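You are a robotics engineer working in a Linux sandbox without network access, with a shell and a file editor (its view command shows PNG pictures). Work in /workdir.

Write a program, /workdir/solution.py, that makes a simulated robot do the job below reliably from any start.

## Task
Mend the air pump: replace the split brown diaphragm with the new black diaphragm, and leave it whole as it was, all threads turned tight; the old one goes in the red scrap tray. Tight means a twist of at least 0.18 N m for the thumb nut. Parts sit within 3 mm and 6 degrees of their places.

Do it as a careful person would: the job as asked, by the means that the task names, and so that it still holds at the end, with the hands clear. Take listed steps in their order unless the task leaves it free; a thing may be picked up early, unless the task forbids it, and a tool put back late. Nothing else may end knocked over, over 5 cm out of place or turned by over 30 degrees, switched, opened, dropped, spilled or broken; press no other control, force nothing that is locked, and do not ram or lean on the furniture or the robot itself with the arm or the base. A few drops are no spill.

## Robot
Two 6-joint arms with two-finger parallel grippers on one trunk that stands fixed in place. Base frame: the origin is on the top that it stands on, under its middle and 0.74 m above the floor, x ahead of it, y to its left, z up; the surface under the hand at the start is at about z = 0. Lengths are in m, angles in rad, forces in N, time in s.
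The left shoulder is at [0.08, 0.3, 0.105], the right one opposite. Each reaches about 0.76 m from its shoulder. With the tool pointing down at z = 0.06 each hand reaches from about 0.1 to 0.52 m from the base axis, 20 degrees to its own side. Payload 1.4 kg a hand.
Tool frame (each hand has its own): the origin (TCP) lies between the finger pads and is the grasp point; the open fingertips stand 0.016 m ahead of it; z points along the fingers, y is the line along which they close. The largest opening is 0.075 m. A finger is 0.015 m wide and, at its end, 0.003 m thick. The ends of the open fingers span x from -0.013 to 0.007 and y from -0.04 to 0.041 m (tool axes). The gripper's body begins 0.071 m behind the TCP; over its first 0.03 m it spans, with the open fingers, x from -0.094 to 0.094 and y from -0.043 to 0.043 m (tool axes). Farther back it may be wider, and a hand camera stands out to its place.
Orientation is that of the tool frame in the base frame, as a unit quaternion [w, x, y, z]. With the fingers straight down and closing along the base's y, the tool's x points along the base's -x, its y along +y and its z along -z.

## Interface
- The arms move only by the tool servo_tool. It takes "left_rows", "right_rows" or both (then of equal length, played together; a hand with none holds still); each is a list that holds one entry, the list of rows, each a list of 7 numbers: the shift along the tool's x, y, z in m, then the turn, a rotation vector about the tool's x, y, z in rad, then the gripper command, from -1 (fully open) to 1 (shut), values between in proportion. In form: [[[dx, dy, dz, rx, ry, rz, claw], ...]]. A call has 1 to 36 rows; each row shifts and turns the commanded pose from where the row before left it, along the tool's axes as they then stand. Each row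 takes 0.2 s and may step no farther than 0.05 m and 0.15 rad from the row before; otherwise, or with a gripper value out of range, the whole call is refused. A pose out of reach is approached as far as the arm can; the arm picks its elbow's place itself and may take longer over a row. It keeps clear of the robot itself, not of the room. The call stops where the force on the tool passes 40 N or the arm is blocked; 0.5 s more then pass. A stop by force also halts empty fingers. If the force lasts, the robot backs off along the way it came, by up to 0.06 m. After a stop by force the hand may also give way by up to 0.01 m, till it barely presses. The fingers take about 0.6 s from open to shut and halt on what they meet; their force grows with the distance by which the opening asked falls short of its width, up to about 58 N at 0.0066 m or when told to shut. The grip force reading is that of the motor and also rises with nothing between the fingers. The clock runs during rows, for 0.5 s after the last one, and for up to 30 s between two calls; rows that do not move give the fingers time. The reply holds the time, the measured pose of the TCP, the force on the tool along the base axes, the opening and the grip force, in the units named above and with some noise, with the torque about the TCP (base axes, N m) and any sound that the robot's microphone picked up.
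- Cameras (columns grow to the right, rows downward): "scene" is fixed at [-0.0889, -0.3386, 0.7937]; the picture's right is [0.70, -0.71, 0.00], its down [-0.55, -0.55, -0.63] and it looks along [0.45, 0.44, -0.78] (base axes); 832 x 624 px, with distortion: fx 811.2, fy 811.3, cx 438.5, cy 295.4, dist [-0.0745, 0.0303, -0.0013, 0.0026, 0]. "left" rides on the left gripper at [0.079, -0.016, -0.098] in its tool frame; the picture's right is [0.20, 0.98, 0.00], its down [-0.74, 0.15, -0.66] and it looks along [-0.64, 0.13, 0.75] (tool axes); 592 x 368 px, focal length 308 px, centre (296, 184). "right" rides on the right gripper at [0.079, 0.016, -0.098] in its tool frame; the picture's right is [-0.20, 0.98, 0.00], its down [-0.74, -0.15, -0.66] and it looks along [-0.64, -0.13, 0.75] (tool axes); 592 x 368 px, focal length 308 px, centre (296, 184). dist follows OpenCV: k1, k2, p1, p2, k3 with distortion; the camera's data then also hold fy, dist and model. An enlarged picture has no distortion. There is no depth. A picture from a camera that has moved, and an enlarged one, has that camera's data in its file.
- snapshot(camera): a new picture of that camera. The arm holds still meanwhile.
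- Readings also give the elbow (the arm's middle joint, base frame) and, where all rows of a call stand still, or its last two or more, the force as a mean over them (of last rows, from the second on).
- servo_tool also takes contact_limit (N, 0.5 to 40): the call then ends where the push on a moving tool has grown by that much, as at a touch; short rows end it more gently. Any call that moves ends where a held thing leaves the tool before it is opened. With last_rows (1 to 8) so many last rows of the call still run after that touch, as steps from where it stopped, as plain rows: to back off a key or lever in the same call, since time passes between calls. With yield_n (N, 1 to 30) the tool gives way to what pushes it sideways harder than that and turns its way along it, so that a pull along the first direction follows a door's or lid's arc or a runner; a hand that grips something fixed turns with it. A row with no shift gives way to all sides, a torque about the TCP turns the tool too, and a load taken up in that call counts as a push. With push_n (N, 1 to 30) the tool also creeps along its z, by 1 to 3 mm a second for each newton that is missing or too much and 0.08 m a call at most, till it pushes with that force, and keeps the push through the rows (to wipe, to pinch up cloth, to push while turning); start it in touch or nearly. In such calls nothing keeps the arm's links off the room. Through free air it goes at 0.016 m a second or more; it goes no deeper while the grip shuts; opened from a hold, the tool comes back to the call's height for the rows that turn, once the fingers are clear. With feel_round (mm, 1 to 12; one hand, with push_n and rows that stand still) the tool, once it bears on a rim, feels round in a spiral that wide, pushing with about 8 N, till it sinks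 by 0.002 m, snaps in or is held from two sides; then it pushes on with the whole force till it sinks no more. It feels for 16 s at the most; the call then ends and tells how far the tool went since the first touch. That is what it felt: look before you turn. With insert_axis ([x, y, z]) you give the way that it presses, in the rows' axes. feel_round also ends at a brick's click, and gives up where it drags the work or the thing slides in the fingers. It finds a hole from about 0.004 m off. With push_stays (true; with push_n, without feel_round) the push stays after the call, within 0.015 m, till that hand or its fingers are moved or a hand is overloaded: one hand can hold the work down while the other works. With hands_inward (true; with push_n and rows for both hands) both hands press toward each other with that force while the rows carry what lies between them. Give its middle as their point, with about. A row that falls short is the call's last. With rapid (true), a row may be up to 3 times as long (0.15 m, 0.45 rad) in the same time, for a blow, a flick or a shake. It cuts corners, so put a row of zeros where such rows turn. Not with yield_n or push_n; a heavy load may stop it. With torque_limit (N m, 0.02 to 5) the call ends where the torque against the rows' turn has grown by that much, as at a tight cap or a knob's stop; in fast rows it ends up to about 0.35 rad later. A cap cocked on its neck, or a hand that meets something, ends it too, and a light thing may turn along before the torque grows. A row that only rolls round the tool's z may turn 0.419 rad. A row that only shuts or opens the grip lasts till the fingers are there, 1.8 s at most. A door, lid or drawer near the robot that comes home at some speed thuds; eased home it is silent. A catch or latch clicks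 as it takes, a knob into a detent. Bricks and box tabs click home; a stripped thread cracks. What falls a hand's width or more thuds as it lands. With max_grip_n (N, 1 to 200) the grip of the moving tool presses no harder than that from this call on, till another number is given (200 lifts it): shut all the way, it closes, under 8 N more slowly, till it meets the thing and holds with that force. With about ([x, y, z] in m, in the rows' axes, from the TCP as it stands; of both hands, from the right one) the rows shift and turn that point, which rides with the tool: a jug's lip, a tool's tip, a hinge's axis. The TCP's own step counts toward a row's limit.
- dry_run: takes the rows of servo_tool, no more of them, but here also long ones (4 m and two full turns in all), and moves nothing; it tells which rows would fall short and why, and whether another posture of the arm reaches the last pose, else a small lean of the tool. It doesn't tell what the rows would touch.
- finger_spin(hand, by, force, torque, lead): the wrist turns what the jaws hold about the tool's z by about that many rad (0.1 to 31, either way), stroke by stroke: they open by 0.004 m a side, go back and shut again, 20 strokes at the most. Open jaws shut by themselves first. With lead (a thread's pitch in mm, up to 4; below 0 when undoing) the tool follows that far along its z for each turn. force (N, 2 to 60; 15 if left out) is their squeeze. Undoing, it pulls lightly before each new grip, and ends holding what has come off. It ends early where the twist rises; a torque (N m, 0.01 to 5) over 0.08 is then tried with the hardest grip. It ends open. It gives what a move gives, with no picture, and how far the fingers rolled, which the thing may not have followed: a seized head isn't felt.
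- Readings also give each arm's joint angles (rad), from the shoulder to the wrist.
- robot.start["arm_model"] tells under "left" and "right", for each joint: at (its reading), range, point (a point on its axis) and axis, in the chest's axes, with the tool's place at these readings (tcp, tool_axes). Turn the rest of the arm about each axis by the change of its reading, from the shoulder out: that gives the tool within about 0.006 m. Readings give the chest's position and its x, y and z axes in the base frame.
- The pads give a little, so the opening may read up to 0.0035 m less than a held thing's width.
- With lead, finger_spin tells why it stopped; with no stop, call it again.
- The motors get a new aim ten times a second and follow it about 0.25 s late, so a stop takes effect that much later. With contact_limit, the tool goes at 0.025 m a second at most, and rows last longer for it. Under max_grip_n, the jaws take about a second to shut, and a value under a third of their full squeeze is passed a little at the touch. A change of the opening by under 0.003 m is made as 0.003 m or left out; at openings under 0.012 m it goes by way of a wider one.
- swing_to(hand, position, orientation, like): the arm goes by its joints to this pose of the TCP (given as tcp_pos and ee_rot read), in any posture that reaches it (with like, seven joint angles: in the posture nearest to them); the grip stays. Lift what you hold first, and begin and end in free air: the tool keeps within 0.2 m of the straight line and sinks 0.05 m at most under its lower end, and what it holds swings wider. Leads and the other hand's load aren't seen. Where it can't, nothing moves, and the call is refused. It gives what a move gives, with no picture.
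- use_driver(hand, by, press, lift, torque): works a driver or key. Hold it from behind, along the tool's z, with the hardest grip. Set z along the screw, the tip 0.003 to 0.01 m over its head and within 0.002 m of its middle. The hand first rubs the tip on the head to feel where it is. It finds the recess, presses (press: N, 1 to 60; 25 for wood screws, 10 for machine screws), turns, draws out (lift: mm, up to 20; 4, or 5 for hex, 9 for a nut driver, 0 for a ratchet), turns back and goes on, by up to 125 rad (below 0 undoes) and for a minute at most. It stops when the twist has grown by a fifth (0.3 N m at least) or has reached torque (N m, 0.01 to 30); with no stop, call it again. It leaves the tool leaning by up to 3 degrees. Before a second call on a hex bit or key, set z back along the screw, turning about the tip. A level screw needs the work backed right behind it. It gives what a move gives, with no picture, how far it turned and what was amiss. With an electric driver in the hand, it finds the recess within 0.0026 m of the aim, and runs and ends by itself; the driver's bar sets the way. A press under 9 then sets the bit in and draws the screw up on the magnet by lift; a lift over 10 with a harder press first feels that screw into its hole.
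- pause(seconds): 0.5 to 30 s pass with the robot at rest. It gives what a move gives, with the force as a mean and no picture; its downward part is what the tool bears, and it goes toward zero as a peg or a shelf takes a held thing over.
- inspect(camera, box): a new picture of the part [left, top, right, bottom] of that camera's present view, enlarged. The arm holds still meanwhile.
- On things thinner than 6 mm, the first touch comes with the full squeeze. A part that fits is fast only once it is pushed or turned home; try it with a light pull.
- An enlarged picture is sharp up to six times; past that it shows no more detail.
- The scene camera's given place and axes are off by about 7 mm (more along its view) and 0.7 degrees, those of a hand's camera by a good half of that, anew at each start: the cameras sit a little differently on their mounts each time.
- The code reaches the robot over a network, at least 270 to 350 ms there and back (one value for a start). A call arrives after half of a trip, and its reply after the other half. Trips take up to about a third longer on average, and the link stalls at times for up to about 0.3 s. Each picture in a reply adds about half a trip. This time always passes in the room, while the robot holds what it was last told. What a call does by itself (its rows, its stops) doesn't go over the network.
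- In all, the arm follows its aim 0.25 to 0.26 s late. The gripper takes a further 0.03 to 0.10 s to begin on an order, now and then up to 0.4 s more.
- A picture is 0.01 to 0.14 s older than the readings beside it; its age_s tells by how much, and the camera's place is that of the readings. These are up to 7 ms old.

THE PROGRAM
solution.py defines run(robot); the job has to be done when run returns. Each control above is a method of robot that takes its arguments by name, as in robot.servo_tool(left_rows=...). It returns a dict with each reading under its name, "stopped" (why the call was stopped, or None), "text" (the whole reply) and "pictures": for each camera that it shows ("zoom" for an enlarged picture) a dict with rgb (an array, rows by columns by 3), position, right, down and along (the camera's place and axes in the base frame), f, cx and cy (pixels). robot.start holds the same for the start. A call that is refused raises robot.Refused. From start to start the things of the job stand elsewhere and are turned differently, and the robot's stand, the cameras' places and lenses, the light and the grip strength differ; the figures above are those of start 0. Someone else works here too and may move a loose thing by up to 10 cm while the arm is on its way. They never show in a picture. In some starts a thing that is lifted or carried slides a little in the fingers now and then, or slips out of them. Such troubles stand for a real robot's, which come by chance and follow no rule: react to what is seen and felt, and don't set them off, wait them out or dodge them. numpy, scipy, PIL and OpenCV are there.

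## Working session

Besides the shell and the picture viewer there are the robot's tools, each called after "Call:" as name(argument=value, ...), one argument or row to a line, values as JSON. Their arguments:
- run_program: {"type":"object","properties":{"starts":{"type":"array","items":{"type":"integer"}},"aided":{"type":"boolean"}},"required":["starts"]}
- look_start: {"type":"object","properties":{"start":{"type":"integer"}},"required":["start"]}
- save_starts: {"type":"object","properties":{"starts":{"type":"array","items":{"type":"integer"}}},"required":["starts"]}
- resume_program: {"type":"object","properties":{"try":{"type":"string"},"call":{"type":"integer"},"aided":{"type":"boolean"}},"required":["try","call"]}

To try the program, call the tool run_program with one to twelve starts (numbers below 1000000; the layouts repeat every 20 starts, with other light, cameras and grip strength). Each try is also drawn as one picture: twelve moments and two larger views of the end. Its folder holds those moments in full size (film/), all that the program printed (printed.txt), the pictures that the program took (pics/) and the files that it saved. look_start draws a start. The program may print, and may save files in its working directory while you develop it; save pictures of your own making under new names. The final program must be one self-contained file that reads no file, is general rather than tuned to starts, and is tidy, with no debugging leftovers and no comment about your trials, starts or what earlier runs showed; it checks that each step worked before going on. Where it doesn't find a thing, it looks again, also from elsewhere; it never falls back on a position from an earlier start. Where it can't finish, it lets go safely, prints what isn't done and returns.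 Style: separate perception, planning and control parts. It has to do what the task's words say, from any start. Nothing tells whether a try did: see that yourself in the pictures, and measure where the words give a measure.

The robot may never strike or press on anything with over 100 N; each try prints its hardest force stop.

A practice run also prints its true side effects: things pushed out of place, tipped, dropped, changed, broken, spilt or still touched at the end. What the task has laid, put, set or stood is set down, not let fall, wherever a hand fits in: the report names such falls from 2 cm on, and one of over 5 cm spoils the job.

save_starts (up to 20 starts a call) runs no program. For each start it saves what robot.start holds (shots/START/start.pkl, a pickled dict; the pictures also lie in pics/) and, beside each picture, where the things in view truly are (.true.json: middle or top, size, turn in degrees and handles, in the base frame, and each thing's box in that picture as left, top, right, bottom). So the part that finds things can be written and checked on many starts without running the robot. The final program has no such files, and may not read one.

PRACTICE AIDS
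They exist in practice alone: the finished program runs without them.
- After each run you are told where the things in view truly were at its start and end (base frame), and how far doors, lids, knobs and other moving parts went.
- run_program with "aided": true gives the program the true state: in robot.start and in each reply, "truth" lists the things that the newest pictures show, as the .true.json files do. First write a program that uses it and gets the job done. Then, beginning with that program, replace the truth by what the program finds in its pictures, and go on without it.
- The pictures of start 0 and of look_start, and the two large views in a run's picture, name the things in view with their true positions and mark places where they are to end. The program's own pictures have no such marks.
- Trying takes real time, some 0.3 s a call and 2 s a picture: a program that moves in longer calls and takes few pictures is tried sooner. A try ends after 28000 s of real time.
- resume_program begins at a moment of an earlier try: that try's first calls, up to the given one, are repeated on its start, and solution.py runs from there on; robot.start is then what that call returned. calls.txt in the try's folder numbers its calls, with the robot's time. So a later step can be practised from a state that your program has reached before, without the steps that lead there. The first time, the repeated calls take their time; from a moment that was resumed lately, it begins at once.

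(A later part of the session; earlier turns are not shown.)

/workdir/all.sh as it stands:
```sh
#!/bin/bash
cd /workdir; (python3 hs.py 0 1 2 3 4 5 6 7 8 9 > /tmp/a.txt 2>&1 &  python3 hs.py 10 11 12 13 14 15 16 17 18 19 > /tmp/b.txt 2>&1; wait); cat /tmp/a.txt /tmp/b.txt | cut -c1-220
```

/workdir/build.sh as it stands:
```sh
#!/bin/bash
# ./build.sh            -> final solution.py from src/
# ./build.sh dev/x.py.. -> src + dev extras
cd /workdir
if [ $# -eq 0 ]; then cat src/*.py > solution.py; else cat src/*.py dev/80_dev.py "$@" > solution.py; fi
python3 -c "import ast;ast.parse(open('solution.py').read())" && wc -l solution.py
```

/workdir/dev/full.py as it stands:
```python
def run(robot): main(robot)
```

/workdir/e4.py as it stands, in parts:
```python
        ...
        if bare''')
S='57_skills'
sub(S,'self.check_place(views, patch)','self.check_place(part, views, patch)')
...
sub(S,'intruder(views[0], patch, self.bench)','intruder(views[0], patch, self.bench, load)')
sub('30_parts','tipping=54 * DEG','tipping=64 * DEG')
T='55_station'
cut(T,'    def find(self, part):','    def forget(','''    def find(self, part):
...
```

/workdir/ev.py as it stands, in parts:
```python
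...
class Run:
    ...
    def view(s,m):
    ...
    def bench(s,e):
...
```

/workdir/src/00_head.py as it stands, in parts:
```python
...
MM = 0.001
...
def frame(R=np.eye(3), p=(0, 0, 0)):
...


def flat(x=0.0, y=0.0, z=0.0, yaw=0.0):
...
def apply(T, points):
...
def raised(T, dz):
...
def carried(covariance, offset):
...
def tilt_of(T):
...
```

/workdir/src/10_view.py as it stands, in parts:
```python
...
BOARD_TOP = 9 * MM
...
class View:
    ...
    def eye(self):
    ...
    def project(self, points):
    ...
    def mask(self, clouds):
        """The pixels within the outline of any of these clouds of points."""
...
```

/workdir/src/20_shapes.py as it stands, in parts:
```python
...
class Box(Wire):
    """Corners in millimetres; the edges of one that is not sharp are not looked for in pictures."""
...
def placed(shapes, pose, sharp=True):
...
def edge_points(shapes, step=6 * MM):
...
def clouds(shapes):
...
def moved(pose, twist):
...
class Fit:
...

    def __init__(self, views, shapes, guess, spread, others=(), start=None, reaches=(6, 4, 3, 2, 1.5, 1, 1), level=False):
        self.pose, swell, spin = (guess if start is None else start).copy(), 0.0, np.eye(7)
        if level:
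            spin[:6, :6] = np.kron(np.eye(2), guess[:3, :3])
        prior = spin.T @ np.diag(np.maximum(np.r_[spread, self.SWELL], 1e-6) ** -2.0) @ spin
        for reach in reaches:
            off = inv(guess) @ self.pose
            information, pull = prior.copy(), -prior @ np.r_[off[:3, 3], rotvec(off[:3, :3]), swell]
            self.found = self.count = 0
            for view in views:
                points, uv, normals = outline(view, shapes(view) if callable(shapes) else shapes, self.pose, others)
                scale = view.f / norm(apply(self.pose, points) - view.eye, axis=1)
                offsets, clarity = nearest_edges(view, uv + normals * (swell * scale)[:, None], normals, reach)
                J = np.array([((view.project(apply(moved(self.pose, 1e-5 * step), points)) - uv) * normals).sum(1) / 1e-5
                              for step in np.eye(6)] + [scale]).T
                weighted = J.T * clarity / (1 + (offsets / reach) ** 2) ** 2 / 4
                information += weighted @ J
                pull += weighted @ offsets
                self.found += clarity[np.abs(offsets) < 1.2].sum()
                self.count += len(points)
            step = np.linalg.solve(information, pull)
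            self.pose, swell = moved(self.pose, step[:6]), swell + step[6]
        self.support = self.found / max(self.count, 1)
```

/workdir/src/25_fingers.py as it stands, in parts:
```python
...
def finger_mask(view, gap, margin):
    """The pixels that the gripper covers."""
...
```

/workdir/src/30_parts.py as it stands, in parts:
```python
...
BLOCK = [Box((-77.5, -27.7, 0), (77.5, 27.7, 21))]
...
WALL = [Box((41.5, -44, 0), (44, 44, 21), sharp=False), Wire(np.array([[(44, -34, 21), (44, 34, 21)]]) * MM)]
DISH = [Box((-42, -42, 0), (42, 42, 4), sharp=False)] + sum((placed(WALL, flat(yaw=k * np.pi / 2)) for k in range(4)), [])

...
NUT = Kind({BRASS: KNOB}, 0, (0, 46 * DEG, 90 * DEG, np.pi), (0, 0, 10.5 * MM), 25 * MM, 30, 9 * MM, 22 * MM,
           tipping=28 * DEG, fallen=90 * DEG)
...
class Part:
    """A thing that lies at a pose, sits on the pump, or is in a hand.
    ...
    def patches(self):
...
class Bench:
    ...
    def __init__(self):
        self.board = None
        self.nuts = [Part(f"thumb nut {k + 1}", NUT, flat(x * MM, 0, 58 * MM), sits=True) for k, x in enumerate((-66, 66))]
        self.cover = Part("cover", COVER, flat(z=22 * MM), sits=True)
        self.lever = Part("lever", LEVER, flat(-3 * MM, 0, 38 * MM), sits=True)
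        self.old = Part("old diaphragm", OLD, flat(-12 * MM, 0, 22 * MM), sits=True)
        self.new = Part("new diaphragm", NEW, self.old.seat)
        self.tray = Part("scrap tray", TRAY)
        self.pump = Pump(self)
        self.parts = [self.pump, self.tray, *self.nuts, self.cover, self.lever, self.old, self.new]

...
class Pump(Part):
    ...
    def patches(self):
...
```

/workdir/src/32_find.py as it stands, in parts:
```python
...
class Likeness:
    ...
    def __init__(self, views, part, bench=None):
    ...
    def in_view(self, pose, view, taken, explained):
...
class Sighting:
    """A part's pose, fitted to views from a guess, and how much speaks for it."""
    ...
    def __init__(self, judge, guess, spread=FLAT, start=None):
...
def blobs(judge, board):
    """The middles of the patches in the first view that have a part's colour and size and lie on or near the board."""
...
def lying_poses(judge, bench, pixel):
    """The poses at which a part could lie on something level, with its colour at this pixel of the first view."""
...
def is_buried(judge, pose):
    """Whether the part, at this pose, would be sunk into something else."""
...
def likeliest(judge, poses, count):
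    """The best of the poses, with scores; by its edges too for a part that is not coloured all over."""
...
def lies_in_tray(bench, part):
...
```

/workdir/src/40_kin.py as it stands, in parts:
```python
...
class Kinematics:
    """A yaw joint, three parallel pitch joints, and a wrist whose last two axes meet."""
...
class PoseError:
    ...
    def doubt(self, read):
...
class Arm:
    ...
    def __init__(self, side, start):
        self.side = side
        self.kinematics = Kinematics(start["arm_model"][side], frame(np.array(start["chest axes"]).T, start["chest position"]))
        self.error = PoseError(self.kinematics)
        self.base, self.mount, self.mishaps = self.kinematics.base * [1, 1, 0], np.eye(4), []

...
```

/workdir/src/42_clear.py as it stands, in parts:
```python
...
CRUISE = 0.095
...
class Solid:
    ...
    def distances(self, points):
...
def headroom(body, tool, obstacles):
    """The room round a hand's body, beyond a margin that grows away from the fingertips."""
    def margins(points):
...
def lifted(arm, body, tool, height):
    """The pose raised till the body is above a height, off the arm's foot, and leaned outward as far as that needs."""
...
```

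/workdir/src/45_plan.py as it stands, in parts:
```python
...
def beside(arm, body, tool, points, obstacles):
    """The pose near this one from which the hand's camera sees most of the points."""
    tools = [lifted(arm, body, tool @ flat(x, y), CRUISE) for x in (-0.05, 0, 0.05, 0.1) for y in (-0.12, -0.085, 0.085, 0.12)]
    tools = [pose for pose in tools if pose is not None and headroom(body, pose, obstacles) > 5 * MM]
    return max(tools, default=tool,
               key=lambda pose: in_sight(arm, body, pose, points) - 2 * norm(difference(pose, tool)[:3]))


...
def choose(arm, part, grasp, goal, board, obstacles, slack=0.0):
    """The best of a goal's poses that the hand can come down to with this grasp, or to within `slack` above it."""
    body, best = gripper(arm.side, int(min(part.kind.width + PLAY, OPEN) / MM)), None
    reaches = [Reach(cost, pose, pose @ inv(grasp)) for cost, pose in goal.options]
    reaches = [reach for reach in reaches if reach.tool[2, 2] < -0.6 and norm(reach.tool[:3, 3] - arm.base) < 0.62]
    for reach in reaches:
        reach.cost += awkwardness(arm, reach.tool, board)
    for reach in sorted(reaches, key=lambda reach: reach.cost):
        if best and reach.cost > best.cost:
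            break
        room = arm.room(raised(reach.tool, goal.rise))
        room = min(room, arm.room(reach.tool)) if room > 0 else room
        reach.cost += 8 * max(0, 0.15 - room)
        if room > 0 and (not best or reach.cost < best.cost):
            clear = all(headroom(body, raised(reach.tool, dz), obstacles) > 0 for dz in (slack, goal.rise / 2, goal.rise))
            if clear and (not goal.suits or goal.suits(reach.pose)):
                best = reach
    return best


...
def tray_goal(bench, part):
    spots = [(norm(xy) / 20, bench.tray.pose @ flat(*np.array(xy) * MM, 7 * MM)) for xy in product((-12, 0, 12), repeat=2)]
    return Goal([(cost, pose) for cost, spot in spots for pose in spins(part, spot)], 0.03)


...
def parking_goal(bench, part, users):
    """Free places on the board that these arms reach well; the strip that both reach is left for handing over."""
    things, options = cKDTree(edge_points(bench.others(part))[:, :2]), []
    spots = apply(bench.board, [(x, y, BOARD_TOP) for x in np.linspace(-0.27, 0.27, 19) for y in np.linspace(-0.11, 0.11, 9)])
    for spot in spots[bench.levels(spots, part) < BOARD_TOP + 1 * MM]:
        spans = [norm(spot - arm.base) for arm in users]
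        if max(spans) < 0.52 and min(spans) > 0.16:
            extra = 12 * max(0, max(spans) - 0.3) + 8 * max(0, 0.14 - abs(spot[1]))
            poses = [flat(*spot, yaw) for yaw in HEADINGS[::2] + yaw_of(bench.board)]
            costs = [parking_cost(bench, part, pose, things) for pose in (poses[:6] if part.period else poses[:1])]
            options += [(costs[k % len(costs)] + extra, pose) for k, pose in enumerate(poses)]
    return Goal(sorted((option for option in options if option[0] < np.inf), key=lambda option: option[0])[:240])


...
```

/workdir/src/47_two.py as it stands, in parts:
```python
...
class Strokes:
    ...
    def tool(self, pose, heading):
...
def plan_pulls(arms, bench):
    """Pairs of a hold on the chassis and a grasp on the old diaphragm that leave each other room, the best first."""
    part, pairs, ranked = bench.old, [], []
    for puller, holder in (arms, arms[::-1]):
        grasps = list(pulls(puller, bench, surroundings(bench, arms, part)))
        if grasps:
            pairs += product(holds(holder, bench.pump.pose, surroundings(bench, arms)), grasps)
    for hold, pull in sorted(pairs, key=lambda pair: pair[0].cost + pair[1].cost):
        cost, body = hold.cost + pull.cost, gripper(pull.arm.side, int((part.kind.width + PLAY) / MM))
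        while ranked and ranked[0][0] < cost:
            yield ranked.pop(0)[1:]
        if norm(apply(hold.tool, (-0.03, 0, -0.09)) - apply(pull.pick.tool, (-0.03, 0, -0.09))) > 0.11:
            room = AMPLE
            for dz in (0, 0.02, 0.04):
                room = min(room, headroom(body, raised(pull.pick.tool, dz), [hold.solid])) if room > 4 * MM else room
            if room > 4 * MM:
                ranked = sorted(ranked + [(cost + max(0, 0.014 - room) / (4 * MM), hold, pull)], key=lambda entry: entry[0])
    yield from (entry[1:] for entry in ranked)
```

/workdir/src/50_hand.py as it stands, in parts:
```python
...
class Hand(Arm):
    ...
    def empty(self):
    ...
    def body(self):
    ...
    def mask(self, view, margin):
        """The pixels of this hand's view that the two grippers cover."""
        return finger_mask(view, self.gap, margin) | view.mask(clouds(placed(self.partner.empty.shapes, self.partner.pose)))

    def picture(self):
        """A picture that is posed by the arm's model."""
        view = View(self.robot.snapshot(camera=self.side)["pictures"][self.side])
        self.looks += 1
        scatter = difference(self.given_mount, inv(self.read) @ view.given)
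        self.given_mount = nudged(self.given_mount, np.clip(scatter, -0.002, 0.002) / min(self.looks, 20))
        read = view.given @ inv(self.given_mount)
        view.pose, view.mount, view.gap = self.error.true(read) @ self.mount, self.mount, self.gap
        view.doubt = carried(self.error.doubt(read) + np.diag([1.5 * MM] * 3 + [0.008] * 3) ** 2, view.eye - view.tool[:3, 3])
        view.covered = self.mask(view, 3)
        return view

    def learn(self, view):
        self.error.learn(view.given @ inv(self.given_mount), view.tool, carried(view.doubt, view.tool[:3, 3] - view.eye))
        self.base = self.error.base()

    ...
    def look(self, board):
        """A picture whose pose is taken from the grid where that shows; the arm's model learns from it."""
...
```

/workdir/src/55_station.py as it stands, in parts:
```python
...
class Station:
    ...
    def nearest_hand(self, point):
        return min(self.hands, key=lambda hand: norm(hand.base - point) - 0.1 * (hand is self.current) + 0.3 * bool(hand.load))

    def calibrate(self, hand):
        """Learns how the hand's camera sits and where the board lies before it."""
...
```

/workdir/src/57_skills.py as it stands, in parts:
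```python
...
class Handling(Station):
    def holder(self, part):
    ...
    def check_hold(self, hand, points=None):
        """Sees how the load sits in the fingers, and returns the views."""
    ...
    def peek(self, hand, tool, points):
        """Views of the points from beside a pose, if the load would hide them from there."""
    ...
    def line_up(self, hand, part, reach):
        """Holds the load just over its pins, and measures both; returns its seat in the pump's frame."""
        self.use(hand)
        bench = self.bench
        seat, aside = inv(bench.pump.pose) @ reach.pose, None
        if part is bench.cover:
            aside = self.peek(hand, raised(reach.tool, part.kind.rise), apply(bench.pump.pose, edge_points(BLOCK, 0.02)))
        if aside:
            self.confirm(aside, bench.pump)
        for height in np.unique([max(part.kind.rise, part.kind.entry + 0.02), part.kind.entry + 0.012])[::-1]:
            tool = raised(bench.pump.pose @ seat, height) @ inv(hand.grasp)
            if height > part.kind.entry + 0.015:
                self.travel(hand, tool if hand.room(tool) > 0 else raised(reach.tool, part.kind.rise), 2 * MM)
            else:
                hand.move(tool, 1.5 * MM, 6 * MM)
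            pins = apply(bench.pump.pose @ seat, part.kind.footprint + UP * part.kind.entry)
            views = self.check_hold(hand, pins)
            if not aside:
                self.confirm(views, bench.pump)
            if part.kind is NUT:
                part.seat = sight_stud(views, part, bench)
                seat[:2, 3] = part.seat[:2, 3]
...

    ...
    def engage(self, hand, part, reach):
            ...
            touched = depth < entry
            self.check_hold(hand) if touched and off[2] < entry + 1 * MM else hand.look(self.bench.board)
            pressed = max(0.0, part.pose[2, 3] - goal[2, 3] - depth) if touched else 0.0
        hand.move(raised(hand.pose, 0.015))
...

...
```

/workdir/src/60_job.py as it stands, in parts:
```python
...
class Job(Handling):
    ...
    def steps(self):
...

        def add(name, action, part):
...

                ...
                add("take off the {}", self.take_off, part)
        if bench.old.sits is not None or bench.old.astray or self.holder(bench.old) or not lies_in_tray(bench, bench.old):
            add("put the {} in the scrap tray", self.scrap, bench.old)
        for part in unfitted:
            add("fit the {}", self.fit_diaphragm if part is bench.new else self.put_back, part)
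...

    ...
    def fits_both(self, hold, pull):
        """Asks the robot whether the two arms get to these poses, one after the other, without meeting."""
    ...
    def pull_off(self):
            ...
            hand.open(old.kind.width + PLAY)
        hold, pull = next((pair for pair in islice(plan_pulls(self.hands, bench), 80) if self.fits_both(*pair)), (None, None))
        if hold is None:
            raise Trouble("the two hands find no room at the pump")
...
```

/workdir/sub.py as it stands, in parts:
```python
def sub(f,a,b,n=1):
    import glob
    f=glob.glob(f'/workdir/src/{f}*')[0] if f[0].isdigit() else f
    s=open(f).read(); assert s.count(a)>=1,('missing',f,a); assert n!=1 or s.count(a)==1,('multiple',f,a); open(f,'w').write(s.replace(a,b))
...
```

```bash
cd /workdir && cat sub.py && cat > /tmp/tidy.py <<'EOF'
import sys; sys.path.insert(0,'/workdir')
from sub import *
sub('20_shapes',"""    def __init__(self, views, shapes, guess, spread, others=(), start=None, reaches=(6, 4, 3, 2, 1.5, 1, 1), level=False):""",
"""    def __init__(self, views, shapes, guess, spread, others=(), start=None, reaches=(6, 4, 3, 2, 1.5, 1, 1),
                 level=False):""")
sub('30_parts',"""DISH = [Box((-42, -42, 0), (42, 42, 4), sharp=False)] + sum((placed(WALL, flat(yaw=k * np.pi / 2)) for k in range(4)), [])""",
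"""DISH = sum((placed(WALL, flat(yaw=k * np.pi / 2)) for k in range(4)), [Box((-42, -42, 0), (42, 42, 4), sharp=False)])""")
sub('30_parts',"""        self.nuts = [Part(f"thumb nut {k + 1}", NUT, flat(x * MM, 0, 58 * MM), sits=True) for k, x in enumerate((-66, 66))]""",
"""        self.nuts = [Part(f"thumb nut {k}", NUT, flat(x * MM, 0, 58 * MM), sits=True) for k, x in ((1, -66), (2, 66))]""")
sub('45_plan',"""    tools = [lifted(arm, body, tool @ flat(x, y), CRUISE) for x in (-0.05, 0, 0.05, 0.1) for y in (-0.12, -0.085, 0.085, 0.12)]""",
"""    shifts = product((-0.05, 0, 0.05, 0.1), (-0.12, -0.085, 0.085, 0.12))
    tools = [lifted(arm, body, tool @ flat(*shift), CRUISE) for shift in shifts]""")
sub('45_plan',"""            clear = all(headroom(body, raised(reach.tool, dz), obstacles) > 0 for dz in (slack, goal.rise / 2, goal.rise))
""","""            heights = slack, goal.rise / 2, goal.rise
            clear = all(headroom(body, raised(reach.tool, dz), obstacles) > 0 for dz in heights)
""")
sub('45_plan',"""    spots = [(norm(xy) / 20, bench.tray.pose @ flat(*np.array(xy) * MM, 7 * MM)) for xy in product((-12, 0, 12), repeat=2)]
""","""    spots = [(np.hypot(x, y) / 20, bench.tray.pose @ flat(x * MM, y * MM, 7 * MM))
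             for x, y in product((-12, 0, 12), repeat=2)]
""")
sub('45_plan',"""    spots = apply(bench.board, [(x, y, BOARD_TOP) for x in np.linspace(-0.27, 0.27, 19) for y in np.linspace(-0.11, 0.11, 9)])
""","""    spots = apply(bench.board, list(product(np.linspace(-0.27, 0.27, 19), np.linspace(-0.11, 0.11, 9), [BOARD_TOP])))
""")
sub('47_two',"""                ranked = sorted(ranked + [(cost + max(0, 0.014 - room) / (4 * MM), hold, pull)], key=lambda entry: entry[0])
""","""                insort(ranked, (cost + max(0, 0.014 - room) / (4 * MM), hold, pull), key=lambda entry: entry[0])
""")
sub('50_hand',"""        return finger_mask(view, self.gap, margin) | view.mask(clouds(placed(self.partner.empty.shapes, self.partner.pose)))
""","""        other = placed(self.partner.empty.shapes, self.partner.pose)
        return finger_mask(view, self.gap, margin) | view.mask(clouds(other))
""")
sub('50_hand',"""        view.doubt = carried(self.error.doubt(read) + np.diag([1.5 * MM] * 3 + [0.008] * 3) ** 2, view.eye - view.tool[:3, 3])
""","""        doubt = self.error.doubt(read) + np.diag([1.5 * MM] * 3 + [0.008] * 3) ** 2
        view.doubt = carried(doubt, view.eye - view.tool[:3, 3])
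""")
sub('50_hand',"""        self.error.learn(view.given @ inv(self.given_mount), view.tool, carried(view.doubt, view.tool[:3, 3] - view.eye))
""","""        doubt = carried(view.doubt, view.tool[:3, 3] - view.eye)
        self.error.learn(view.given @ inv(self.given_mount), view.tool, doubt)
""")
sub('55_station',"""        return min(self.hands, key=lambda hand: norm(hand.base - point) - 0.1 * (hand is self.current) + 0.3 * bool(hand.load))
""","""        return min(self.hands,
                   key=lambda hand: norm(hand.base - point) - 0.1 * (hand is self.current) + 0.3 * bool(hand.load))
""")
sub('57_skills',"""            aside = self.peek(hand, raised(reach.tool, part.kind.rise), apply(bench.pump.pose, edge_points(BLOCK, 0.02)))
""","""            chassis = apply(bench.pump.pose, edge_points(BLOCK, 0.02))
            aside = self.peek(hand, raised(reach.tool, part.kind.rise), chassis)
""")
sub('57_skills',"""            self.check_hold(hand) if touched and off[2] < entry + 1 * MM else hand.look(self.bench.board)
""","""            if touched and off[2] < entry + 1 * MM:
                self.check_hold(hand)
            else:
                hand.look(self.bench.board)
""")
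sub('60_job',"""        if bench.old.sits is not None or bench.old.astray or self.holder(bench.old) or not lies_in_tray(bench, bench.old):
            add("put the {} in the scrap tray", self.scrap, bench.old)
""","""        old = bench.old
        if old.sits is not None or old.astray or self.holder(old) or not lies_in_tray(bench, old):
            add("put the {} in the scrap tray", self.scrap, old)
""")
sub('60_job',"""        hold, pull = next((pair for pair in islice(plan_pulls(self.hands, bench), 80) if self.fits_both(*pair)), (None, None))
""","""        pairs = islice(plan_pulls(self.hands, bench), 80)
        hold, pull = next((pair for pair in pairs if self.fits_both(*pair)), (None, None))
""")
EOF
sleep 100; cat /tmp/all.txt; sed -n 150,162p src/20_shapes.py; cat src/32_find.py
```

```text
def sub(f,a,b,n=1):
    import glob
    f=glob.glob(f'/workdir/src/{f}*')[0] if f[0].isdigit() else f
    s=open(f).read(); assert s.count(a)>=1,('missing',f,a); assert n!=1 or s.count(a)==1,('multiple',f,a); open(f,'w').write(s.replace(a,b))
def cut(f,a,b,new):
    import glob
    f=glob.glob(f'/workdir/src/{f}*')[0]; s=open(f).read(); i=s.index(a); j=s.index(b,i) if b else len(s); open(f,'w').write(s[:i]+new+s[j:])
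        for reach in reaches:
            off = inv(guess) @ self.pose
            information, pull = prior.copy(), -prior @ np.r_[off[:3, 3], rotvec(off[:3, :3]), swell]
            self.found = self.count = 0
            for view in views:
                points, uv, normals = outline(view, shapes(view) if callable(shapes) else shapes, self.pose, others)
                scale = view.f / norm(apply(self.pose, points) - view.eye, axis=1)
                offsets, clarity = nearest_edges(view, uv + normals * (swell * scale)[:, None], normals, reach)
                J = np.array([((view.project(apply(moved(self.pose, 1e-5 * step), points)) - uv) * normals).sum(1) / 1e-5
                              for step in np.eye(6)] + [scale]).T
                weighted = J.T * clarity / (1 + (offsets / reach) ** 2) ** 2 / 4
                information += weighted @ J
                pull += weighted @ offsets


# ======================================================================================
# Perception: finding the parts
# ======================================================================================

TOES = 0.115  # how far ahead the robot's feet reach


class Likeness:
    """Tells how well a part's colour fills its outline at a pose, and ends there."""
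    SAMPLES = np.mgrid[0:1:26j, 0:1:26j].reshape(2, -1).T

    def __init__(self, views, part, bench=None):
        self.views, self.part, self.shapes = views, part, part.shapes
        self.others, twins = (bench.others(part), bench.twins(part)) if bench else ([], [])
        self.colour, self.patch = next(iter(part.patches.items()))
        self.points = edge_points(self.patch, 12 * MM)
        self.middle = (self.points.min(0) + self.points.max(0)) / 2 if part.period else np.array(part.kind.pinch)
        self.taken = [view.mask(clouds(self.others)) for view in views]
        self.explained = [cv2.dilate(view.mask(clouds(twins)), np.ones((7, 7), np.uint8)) for view in views]

    def in_view(self, pose, view, taken, explained):
        uv, camera = view.project(apply(pose, self.points)), inv(pose) @ view.pose
        pad = 0.2 * np.ptp(uv, axis=0).min() + 1
        uv = uv.min(0) - pad + self.SAMPLES * (np.ptp(uv, axis=0) + 2 * pad)
        rays = view.rays(uv) @ camera[:3, :3].T
        depths = hits(camera[:3, 3], rays, self.patch)
        inside = np.isfinite(depths) & (depths < hits(camera[:3, 3], rays, self.shapes) + 1e-6)
        coloured, shown = sample(view.match(self.colour), uv), view.shows(uv, 0) & (sample(explained, uv) == 0)
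        if self.colour == BLACK and (shown & inside).any() and (shown & ~inside).any():
            shades = sample(view.tones, uv)[:, 0]
            dark = np.percentile(shades[shown & inside], 65)
            step = max(np.percentile(shades[shown & ~inside], 35) - dark, 0.4)
            coloured = coloured * np.clip(2 - 3 * (shades - dark) / step, 0, 1)
        shown &= (sample(taken, uv) == 0) | inside & (coloured > 0.5)
        area = max((shown & inside).sum(), 1)
        fill, spill = coloured[shown & inside].sum() / area, coloured[shown & ~inside].sum() / area
        return fill / (1 + 1.4 * spill), (shown & inside).sum() / max(inside.sum(), 1)

    def __call__(self, pose):
        """The likeness, and the share of the part that shows in each view."""
        likeness, shown = np.array([self.in_view(pose, *view) for view in zip(self.views, self.taken, self.explained)]).T
        return likeness @ shown / max(shown.sum(), 1e-6), shown

    def score(self, pose):
        likeness, shown = self(pose)
        return likeness * min(1, 0.4 + shown.mean())

    def climb(self, pose, axes):
        """The pose nearby that is most alike, after shifts along and turns about these of the six axes."""
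        best, extent = self.score(pose), np.ptp(self.points, axis=0).max()
        axes = [axis for axis in axes if axis < 3 or None not in self.part.patches]
        for size, axis, sign in product(np.array([4, 4, 2, 2, 1, 1]) * extent / 30, axes, (-1, 1)):
            step = np.eye(3)[axis % 3] * sign * size
            trial = (flat(*step) if axis < 3 else about(apply(pose, self.middle), step * 2 / extent)) @ pose
            score = self.score(trial)
            if score > best:
                pose, best = trial, score
        return pose


def snapped(judge, poses):
    """The poses, each slid over the top to where its outline best meets edges in the views; the best first."""
    shifts, found = np.mgrid[-9:9:13j, -9:9:13j, :1].reshape(3, -1).T * MM, []
    grains = [view.grain(max(1, 1 * MM * view.f / norm(view.eye - poses[0][:3, 3]))) for view in judge.views]
    for pose in poses:
        total, count, middle = np.zeros(len(shifts)), 20, apply(pose, judge.middle)
        for view, grain in zip(judge.views, grains):
            points, uv, normals = (rows[::2] for rows in outline(view, judge.shapes, pose, judge.others))
            moves = view.project(apply(pose, points) + shifts[:, None])
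            doubled = np.c_[normals[:, 0] ** 2 - normals[:, 1] ** 2, 2 * normals.prod(1)]
            total += ((sample(grain, moves) * doubled).sum(2) * view.shows(moves)).sum(1)
            count += len(points)
        found.append((total.max() / count, flat(*shifts[total.argmax()]) @ pose))
    return [pose for _, pose in sorted(found, key=lambda entry: -entry[0]) if not is_buried(judge, pose)]


def twisted(part, pose):
    """The pose, turned a little either way about the vertical if that makes a difference."""
    return [about(pose[:3, 3], UP * yaw * DEG) @ pose for yaw in (range(-6, 7, 2) if part.period else [0])]


class Sighting:
    """A part's pose, fitted to views from a guess, and how much speaks for it."""
    FLAT = 3 * MM, 3 * MM, 0, 0, 0, 0.04
    FREE = 3 * MM, 3 * MM, 3 * MM, 0.12, 0.12, 0.12

    def __init__(self, judge, guess, spread=FLAT, start=None):
        fit = Fit(judge.views, judge.shapes, guess, spread, judge.others, start, level=spread is self.FLAT)
        self.pose, self.support, self.found = fit.pose, fit.support, fit.found
        self.likeness, shown = judge(fit.pose)
        self.shown = shown.mean()
        self.score = (self.likeness + self.support) * min(1, 0.4 + self.shown)
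        alike = self.likeness > 0.4 and self.support > 0.25 and self.likeness + self.support > 0.9 and self.found > 10
        self.good = alike or self.support > 0.6 and self.found > 100


def best_of(sightings):
    return max((sighting for sighting in sightings if sighting and sighting.good), key=lambda s: s.score, default=None)


def blobs(judge, board):
    """The middles of the patches in the first view that have a part's colour and size and lie on or near the board."""
    view, found, middles = judge.views[0], [], []
    mask = (view.match(judge.colour) > 0.5) & (view.covered == 0) & (judge.explained[0] == 0)
    for shade in np.arange(-0.9, -2.8, -0.3) if judge.colour == BLACK else [np.inf]:
        darker = (mask & (view.tones[..., 0] < view.grey[0] + shade)).astype(np.uint8)
        _, _, stats, centres = cv2.connectedComponentsWithStats(cv2.morphologyEx(darker, cv2.MORPH_OPEN, np.ones((3, 3))))
        for area, centre in zip(stats[1:, cv2.CC_STAT_AREA], centres[1:]):
            spot = view.on_plane(centre, BOARD_TOP + judge.middle[2])
            share = area / (np.ptp(judge.points, axis=0)[:2].prod() * (view.f / norm(spot - view.eye)) ** 2)
            if spot[0] > TOES and beyond_rim(board, spot) < 0.15 and 0.12 < share < 4:
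                found.append((abs(np.log(share)) + sample(judge.taken[0], centre[None])[0], np.sqrt(area), centre))
    for _, size, centre in sorted(found, key=lambda entry: entry[0]):
        if all(norm(centre - other) > size / 3 for other in middles):
            middles.append(centre)
    return middles[:8]


def turns(part, tilt):
    if part.period:
        return np.arange(0, part.period, 15 * DEG)
    return np.arange(24) * 15 * DEG if 0 < tilt < np.pi else [0.0]


def centred(judge, pose, point):
    return flat(*point - apply(pose, judge.middle)) @ pose


def lying_poses(judge, bench, pixel):
    """The poses at which a part could lie on something level, with its colour at this pixel of the first view."""
    part, heights = judge.part, np.arange(70) * MM
    for tilt in part.kind.tilts:
        lying = part.resting(tilt)
        spots = np.array([judge.views[0].on_plane(pixel, height + apply(lying, judge.middle)[2]) for height in heights])
        levels = bench.levels(spots, part)
        for spot in spots[np.abs(levels - heights) < 0.5 * MM]:
            yield from (centred(judge, flat(yaw=yaw) @ lying, spot) for yaw in turns(part, tilt))


def propped_poses(judge, pixel, pose):
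    """The poses of a part at any slant, at the height where the views agree best on what is at this pixel."""
    part = judge.part
    spots = [judge.views[0].on_plane(pixel, height) for height in np.arange(8, 100, 6) * MM]
    spot = max(spots, key=lambda spot: judge.score(centred(judge, pose, spot)))
    for tilt, (roll, pitch) in product(part.kind.tilts, part.kind.slants):
        slanted = frame(rot([0, tilt + pitch * DEG, 0]) @ rot([roll * DEG, 0, 0]))
        yield from (centred(judge, flat(yaw=yaw) @ slanted, spot) for yaw in turns(part, tilt))


def is_buried(judge, pose):
    """Whether the part, at this pose, would be sunk into something else."""
    points = apply(pose, edge_points(judge.shapes))
    depths = [(shape.offsets - points @ shape.normals.T).min(1) for shape in judge.others if shape.normals is not None]
    return bool(depths) and (np.max(depths, 0) > 3 * MM).mean() > 0.1


def likeliest(judge, poses, count):
    """The best of the poses, with scores; by its edges too for a part that is not coloured all over."""
    def promise(pose):
        if None in judge.part.patches:
            fit = Fit(judge.views[:2], judge.shapes, pose, [2 * MM] * 2 + [0] * 3 + [0.1], reaches=(4, 2, 1))
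            return judge.score(pose) / 2 + fit.support * min(1, fit.count / 30)
        return judge.score(pose)

    ranked = sorted(((promise(pose), pose) for pose in poses), key=lambda entry: -entry[0])
    return list(islice((entry for entry in ranked if not is_buried(judge, entry[1])), count))


def leads(view, part, bench):
    """The points at which a part may be, to judge by one view, with scores."""
    judge = Likeness([view], part, bench)
    found = [entry for pixel in blobs(judge, bench.board) for entry in likeliest(judge, lying_poses(judge, bench, pixel), 1)]
    return [(score - 2 * beyond_rim(bench.board, pose[:3, 3]), apply(pose, part.kind.pinch))
            for score, pose in found if score > 0.3]


def search(views, part, bench):
    """The best sighting of a part in the first view, judged by all views, if it is a convincing one."""
    judge, starts = Likeness(views, part, bench), []
    ranked = [(likeliest(judge, lying_poses(judge, bench, pixel), 4), pixel) for pixel in blobs(judge, bench.board)]
    for lying, pixel in sorted((entry for entry in ranked if entry[0]), key=lambda entry: -entry[0][0][0])[:2]:
        if part.period:
            poses = [near for _, pose in lying for near in twisted(part, judge.climb(pose, (0, 1, 5)))]
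        else:
            poses = list(lying_poses(judge, bench, pixel))
        starts += [(pose, False) for pose in snapped(judge, poses)[:6]]
        if part.seat is not None:
            propped = likeliest(judge, propped_poses(judge, pixel, lying[0][1]), 3)
            starts += [(judge.climb(pose, range(6)), True) for _, pose in propped]
    if part.seat is not None and not bench.pump.lost:
        starts.append((raised(bench.pump.pose @ part.seat, 3 * MM), True))
    sightings = []
    for pose, propped in starts:
        sighting = Sighting(judge, pose, Sighting.FREE if propped or abs(np.sin(tilt_of(pose))) > 0.1 else Sighting.FLAT)
        sighting.score -= 0.1 * propped + (0.6 * sighting.support if part.kind is NUT else 0)
        if sighting.likeness > 0.5 and sighting.support > 0.4 and sighting.shown > 0.5 and not is_buried(judge, sighting.pose):
            sightings.append(sighting)
    return best_of(sightings)


def sight_again(views, part, bench):
    """A sighting of a loose part, or of the pump, about where it was."""
    judge = Likeness(views, part, bench)
    sightings = [Sighting(judge, part.pose)]
    if sightings[0].support < 0.65:
        sightings += [Sighting(judge, pose) for pose in snapped(judge, twisted(part, part.pose))[:2]]
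    return best_of(sightings)


def sight_seated(views, part, bench):
    """The best sighting of a part on its pins, at any height."""
    guess, judge = raised(bench.pump.pose @ part.seat, 3 * MM), Likeness(views, part, bench)
    spread = (0.7 * MM, 0.7 * MM, 8 * MM, 0.01, 0.07, 0.015) if part.period else (0.5 * MM, 0.5 * MM, 8 * MM, 0.02, 0.02, 0)
    return best_of(Sighting(judge, guess, spread, raised(guess, dz * MM)) for dz in (-3, 0.5, 4, 8))


def sight_held(views, part, tool, grasp, gap, slipped):
    """A sighting of a held part, whose pose is that of the tool moved by as much as the part has slid."""
    squash = np.diag([1, gap / part.kind.width if gap < 0.88 * part.kind.width else 1, 1, 1])
    held = copy(part)
    held.kind = replace(part.kind, patches={colour: placed(shapes, squash @ grasp) for colour, shapes in part.patches.items()})
    judge = Likeness(views, held)
    if not slipped:
        return Sighting(judge, tool, (0.5 * MM, 0.7 * MM, 2 * MM, 0.01, 0.02, 0.015))
    along, swing = (3 * MM, 0.15) if part.period else (0.3 * MM, 0.03)
    starts = [moved(tool, np.array([0, 0, z * MM, 0, k * swing, 0])) for z, k in ((4, 0), (8, 0), (-4, 0), (2, 1), (2, -1))]
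    return max((Sighting(judge, tool, (along, 0.7 * MM, 6 * MM, 0.01, swing, 0.015), start) for start in starts),
               key=lambda sighting: sighting.score)


def sight_stud(views, nut, bench):
    """The nut's seat on the pump, from its stud, beside which the cover has some play."""
    seat = bench.pump.pose @ nut.seat
    fit = Fit(views, STUD, seat, [1 * MM] * 2 + [0] * 4, placed(nut.shapes, nut.pose), reaches=(8, 6, 4, 3, 2, 1.5, 1))
    return inv(bench.pump.pose) @ fit.pose if fit.support > 0.3 and fit.found > 10 else nut.seat


def pump_stays_down(view, bench, part, rise):
    """Whether the pump stands as it did, rather than tipping over an edge after a part that has been lifted."""
    def found(tip):
        return Fit([view], bench.pump.shapes, bench.pump.pose @ tip, [1 * MM] * 2 + [0] * 3 + [0.005],
                   placed(part.shapes, part.pose)).found

    edges = np.array([(78, 0, 0), (-78, 0, 0), (0, 28, 0), (0, -28, 0)]) * MM
    return found(np.eye(4)) > max(found(about(edge, np.cross(UP, edge) * rise / (edge @ (edge - part.seat[:3, 3]))))
                                  for edge in edges)


def intruder(view, patch, bench, load):
    """A loose part that turns out to lie on a patch of the board which was thought to be bare."""
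    bare = (view.mask([patch]) > 0) & (view.mask(clouds(bench.others())) == 0) & (view.covered == 0)
    for part in bench.loose(load):
        if bare.sum() > 50 and view.match(next(iter(part.patches)))[bare].mean() > 0.1:
            for score, point in leads(view, part, bench):
                if score > 0.7 and norm(point - patch.mean(0)) < 0.1 and norm(point - part.pose[:3, 3]) > 0.03:
                    return part
    return None


def is_on_pins(part, sits):
    """Whether a part, at this pose in the pump's frame, has its holes over its pins."""
    off = difference(part.seat, sits)
    straight = tilt_of(sits) < 10 * DEG and (not part.period or abs(off[5]) < 4 * DEG)
    return straight and norm(off[:2]) < 3 * MM and off[2] < part.kind.entry - 1.5 * MM


def is_seated(part):
    return part.sits is not None and is_on_pins(part, part.sits) and abs(lift_of(part)) < 3 * MM


def lift_of(part):
    """How far above its seat a part sits."""
    return part.sits[2, 3] - part.seat[2, 3]


def touches_something(bench, part):
    outline = apply(part.pose, edge_points(part.shapes))
    around = np.vstack([outline + 3 * MM * spoke for spoke in Cylinder.spokes(np.arange(4) * np.pi / 2)])
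    return bench.levels(around, part).max() > BOARD_TOP + 2 * MM


def lies_in_tray(bench, part):
    middle = apply(inv(bench.tray.pose) @ part.pose, part.kind.pinch)
    return np.abs(middle[:2]).max() < 0.035 and middle[2] < 0.022
```

```bash
cd /workdir && cat >> /tmp/tidy.py <<'EOF'
sub('20_shapes',"""                J = np.array([((view.project(apply(moved(self.pose, 1e-5 * step), points)) - uv) * normals).sum(1) / 1e-5
                              for step in np.eye(6)] + [scale]).T
""","""                moves = [view.project(apply(moved(self.pose, 1e-5 * step), points)) - uv for step in np.eye(6)]
                J = np.array([(move * normals).sum(1) / 1e-5 for move in moves] + [scale]).T
""")
sub('32_find',"""        likeness, shown = np.array([self.in_view(pose, *view) for view in zip(self.views, self.taken, self.explained)]).T
""","""        results = [self.in_view(pose, *view) for view in zip(self.views, self.taken, self.explained)]
        likeness, shown = np.array(results).T
""")
sub('32_find',"""        _, _, stats, centres = cv2.connectedComponentsWithStats(cv2.morphologyEx(darker, cv2.MORPH_OPEN, np.ones((3, 3))))
""","""        darker = cv2.morphologyEx(darker, cv2.MORPH_OPEN, np.ones((3, 3)))
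        _, _, stats, centres = cv2.connectedComponentsWithStats(darker)
""")
sub('32_find',"""    found = [entry for pixel in blobs(judge, bench.board) for entry in likeliest(judge, lying_poses(judge, bench, pixel), 1)]
""","""    found = [entry for pixel in blobs(judge, bench.board)
             for entry in likeliest(judge, lying_poses(judge, bench, pixel), 1)]
""")
sub('32_find',"""        sighting = Sighting(judge, pose, Sighting.FREE if propped or abs(np.sin(tilt_of(pose))) > 0.1 else Sighting.FLAT)
""","""        slanted = propped or abs(np.sin(tilt_of(pose))) > 0.1
        sighting = Sighting(judge, pose, Sighting.FREE if slanted else Sighting.FLAT)
""")
sub('32_find',"""        if sighting.likeness > 0.5 and sighting.support > 0.4 and sighting.shown > 0.5 and not is_buried(judge, sighting.pose):
""","""        convincing = sighting.likeness > 0.5 and sighting.support > 0.4 and sighting.shown > 0.5
        if convincing and not is_buried(judge, sighting.pose):
""")
sub('32_find',"""    spread = (0.7 * MM, 0.7 * MM, 8 * MM, 0.01, 0.07, 0.015) if part.period else (0.5 * MM, 0.5 * MM, 8 * MM, 0.02, 0.02, 0)
""","""    play, turns = (0.7 * MM, (0.01, 0.07, 0.015)) if part.period else (0.5 * MM, (0.02, 0.02, 0))
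    spread = play, play, 8 * MM, *turns
""".replace('turns','swing'))
sub('32_find',"""    held.kind = replace(part.kind, patches={colour: placed(shapes, squash @ grasp) for colour, shapes in part.patches.items()})
""","""    patches = {colour: placed(shapes, squash @ grasp) for colour, shapes in part.patches.items()}
    held.kind = replace(part.kind, patches=patches)
""")
sub('32_find',"""    starts = [moved(tool, np.array([0, 0, z * MM, 0, k * swing, 0])) for z, k in ((4, 0), (8, 0), (-4, 0), (2, 1), (2, -1))]
""","""    starts = [moved(tool, np.array([0, 0, z * MM, 0, k * swing, 0]))
              for z, k in ((4, 0), (8, 0), (-4, 0), (2, 1), (2, -1))]
""")
sub('40_kin',"""        self.kinematics = Kinematics(start["arm_model"][side], frame(np.array(start["chest axes"]).T, start["chest position"]))
""","""        chest = frame(np.array(start["chest axes"]).T, start["chest position"])
        self.kinematics = Kinematics(start["arm_model"][side], chest)
""")
EOF
sleep 60; cat /tmp/all.txt; cat src/42_clear.py
```

```text
# ======================================================================================
# Planning: keeping clear
# ======================================================================================

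AMPLE = 0.03
CRUISE = 0.095
LEANS = {1: 50 * DEG, -1: 35 * DEG}  # how far the hand can lean, onto its camera or onto its back, just over a top


class Hull(Wire):
    """The convex solid through some rectangles (x0, x1, y0, y1, z), in millimetres."""

    def __init__(self, *rectangles):
        rings = np.array([[(x0, y0, z), (x1, y0, z), (x1, y1, z), (x0, y1, z)] for x0, x1, y0, y1, z in rectangles]) * MM
        corners = rings.reshape(-1, 3)
        super().__init__([*zip(corners, corners[4:]), *zip(corners, np.roll(rings, 1, 1).reshape(-1, 3))])
        planes = np.unique(ConvexHull(corners).equations.round(9), axis=0)
        self.normals, self.offsets = planes[:, :3], -planes[:, 3]


class Solid:
    """Convex shapes with points on their edges."""

    def __init__(self, shapes, step=6 * MM):
        self.shapes = [shape for shape in shapes if shape.normals is not None]
        self.points = edge_points(self.shapes, step)
        self.low, self.high = self.points.min(0) - AMPLE, self.points.max(0) + AMPLE

    def distances(self, points):
        near, result = ((points > self.low) & (points < self.high)).all(1), np.full(len(points), np.inf)
        if near.any():
            result[near] = np.min([(points[near] @ shape.normals.T - shape.offsets).max(1) for shape in self.shapes], 0)
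        return result


@cache
def gripper(side, gap_mm):
    """The hand's shapes, of which the first is its camera."""
    half, camera = gap_mm / 2, -16 if side == "left" else 16
    shapes = [Hull(*((8, x, camera - 14, camera + 14, z) for x, z in ((79, -83), (94, -100), (79, -118))))]
    for sign in (-1, 1):
        tip, knee, heel, root = ((back, front, sign * half, sign * (half + thickness), z) for back, front, thickness, z in
                                 ((-4.5, 5.5, 3, 16), (-29, 6, 7.5, -12), (-91, 6, 19, -48), (-91, 7, 26, -71)))
        shapes += [Hull(tip, knee), Hull(knee, heel, root)]
    width = max(43, half + 26)
    return Solid(shapes + [Box((-94, -width, -101), (8, width, -71)), Box((-82, -38, -215), (-6, 38, -101))])


def headroom(body, tool, obstacles):
    """The room round a hand's body, beyond a margin that grows away from the fingertips."""
    def margins(points):
        return 0.05 * norm(points - UP * FINGERTIP, axis=1)

    points, margin = apply(tool, body.points), margins(body.points)
    room = min(AMPLE, (points[:, 2] - margin).min())
    for obstacle in obstacles:
        if (obstacle.low < points.max(0)).all() and (obstacle.high > points.min(0)).all():
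            theirs = apply(inv(tool), obstacle.points)
            room = min(room, (obstacle.distances(points) - margin).min(), (body.distances(theirs) - margins(theirs)).min())
    return room


def surroundings(bench, arms, *left_out):
    """The board, the leaflet that leans back behind it, the robot's feet and the things on the board."""
    leaflet = Hull((-300, 300, 160, 400, 0), (-300, 300, 350, 400, 265))
    feet = [placed([Box((-42, -110, 0), (42, 110, 50)), Cylinder(0, 59, 0, 170)], flat(*arm.base)) for arm in arms]
    return ([Solid(placed([shape], bench.board), 0.1) for shape in (*BOARD, leaflet)]
            + [Solid(shapes, 0.02) for shapes in feet + [[Cylinder(0, 62, 0, 150)]]]
            + [Solid(shapes) for shapes in bench.things(*left_out)])


def lifted(arm, body, tool, height):
    """The pose raised till the body is above a height, off the arm's foot, and leaned outward as far as that needs."""
    radial, axis = rot(UP * arm.azimuth(tool[:3, 3])).T[:2] * [[1], [-1]]
    tool = flat(*radial * max(0, 0.22 - radial @ (apply(tool, WRIST) - arm.base))) @ tool
    for lean in np.arange(0, 60, 3) * DEG:
        pose = nudged(tool, np.r_[ZERO, axis * lean])
        pose = raised(pose, max(0, height - apply(pose, body.points)[:, 2].min()))
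        if arm.room(pose) > 0:
            return pose
    return None


def route(arm, body, start, goal, obstacles):
    """The legs of a clear way, each a list of poses: straight on if it is short, else up, across and down."""
    tight = min(5 * MM, headroom(body, start, obstacles), headroom(body, goal, obstacles)) - 2 * MM
    twist, direct = difference(start, goal), between(start, goal, 0.015, 0.1)
    if norm(twist[:3]) < 0.07 and norm(twist[3:]) < 0.6:
        if all(headroom(body, pose, obstacles) > tight and arm.room(pose) > -0.04 for pose in direct):
            return [direct]
    for height in CRUISE + np.arange(5) * 0.02:
        a, b = (lifted(arm, body, pose, height) for pose in (start, goal))
        if a is not None and b is not None:
            legs = between(start, a, 0.02, 0.12), arm.swing(a, b), between(b, goal, 0.02, 0.12)
            if all(headroom(body, pose, obstacles) > tight for leg in legs for pose in leg):
                return legs
    raise Trouble(f"there is no clear way for the {arm.side} hand")
```

```bash
cd /workdir && cat >> /tmp/tidy.py <<'EOF'
sub('42_clear',"""        rings = np.array([[(x0, y0, z), (x1, y0, z), (x1, y1, z), (x0, y1, z)] for x0, x1, y0, y1, z in rectangles]) * MM
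""","""        rings = MM * np.array([[(x0, y0, z), (x1, y0, z), (x1, y1, z), (x0, y1, z)]
                               for x0, x1, y0, y1, z in rectangles])
""")
sub('42_clear',"""        tip, knee, heel, root = ((back, front, sign * half, sign * (half + thickness), z) for back, front, thickness, z in
                                 ((-4.5, 5.5, 3, 16), (-29, 6, 7.5, -12), (-91, 6, 19, -48), (-91, 7, 26, -71)))
""","""        tip, knee, heel, root = ((back, front, sign * half, sign * (half + thickness), z)
                                 for back, front, thickness, z in sections)
""")
sub('42_clear',"""    for sign in (-1, 1):
        tip, knee""","""    sections = (-4.5, 5.5, 3, 16), (-29, 6, 7.5, -12), (-91, 6, 19, -48), (-91, 7, 26, -71)
    for sign in (-1, 1):
        tip, knee""")
sub('42_clear',"""            room = min(room, (obstacle.distances(points) - margin).min(), (body.distances(theirs) - margins(theirs)).min())
""","""            room = min(room, (obstacle.distances(points) - margin).min())
            room = min(room, (body.distances(theirs) - margins(theirs)).min())
""")
EOF
for i in $(seq 40); do [ -s /tmp/all.txt ] && break; sleep 10; done; cat /tmp/all.txt; python3 /tmp/tidy.py && python3 lint.py; grep -n '.\{121,\}' src/*.py | cut -c1-200
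```

```text
0 ok 34s picks 7 
1 ok 33s picks 7 
2 ok 30s picks 7 
3 ok 33s picks 7 
4 ok 32s picks 7 
5 ok 37s picks 8 
6 ok 34s picks 8 
7 ok 33s picks 7 
8 ok 32s picks 7 
9 ok 39s picks 8 
10 ok 33s picks 7 
11 ok 44s picks 9 
12 ok 24s picks 7 
13 ok 48s picks 9 
14 ok 31s picks 7 
15 ok 32s picks 7 
16 ok 33s picks 7 
17 ok 31s picks 7 
18 ok 32s picks 7 
19 ok 30s picks 7 
unused globals []
unused attrs []
unknown attrs []
lines 2570 over 120: 0
```

```bash
cd /workdir && ./build.sh dev/full.py
```

```text
2696 solution.py
```

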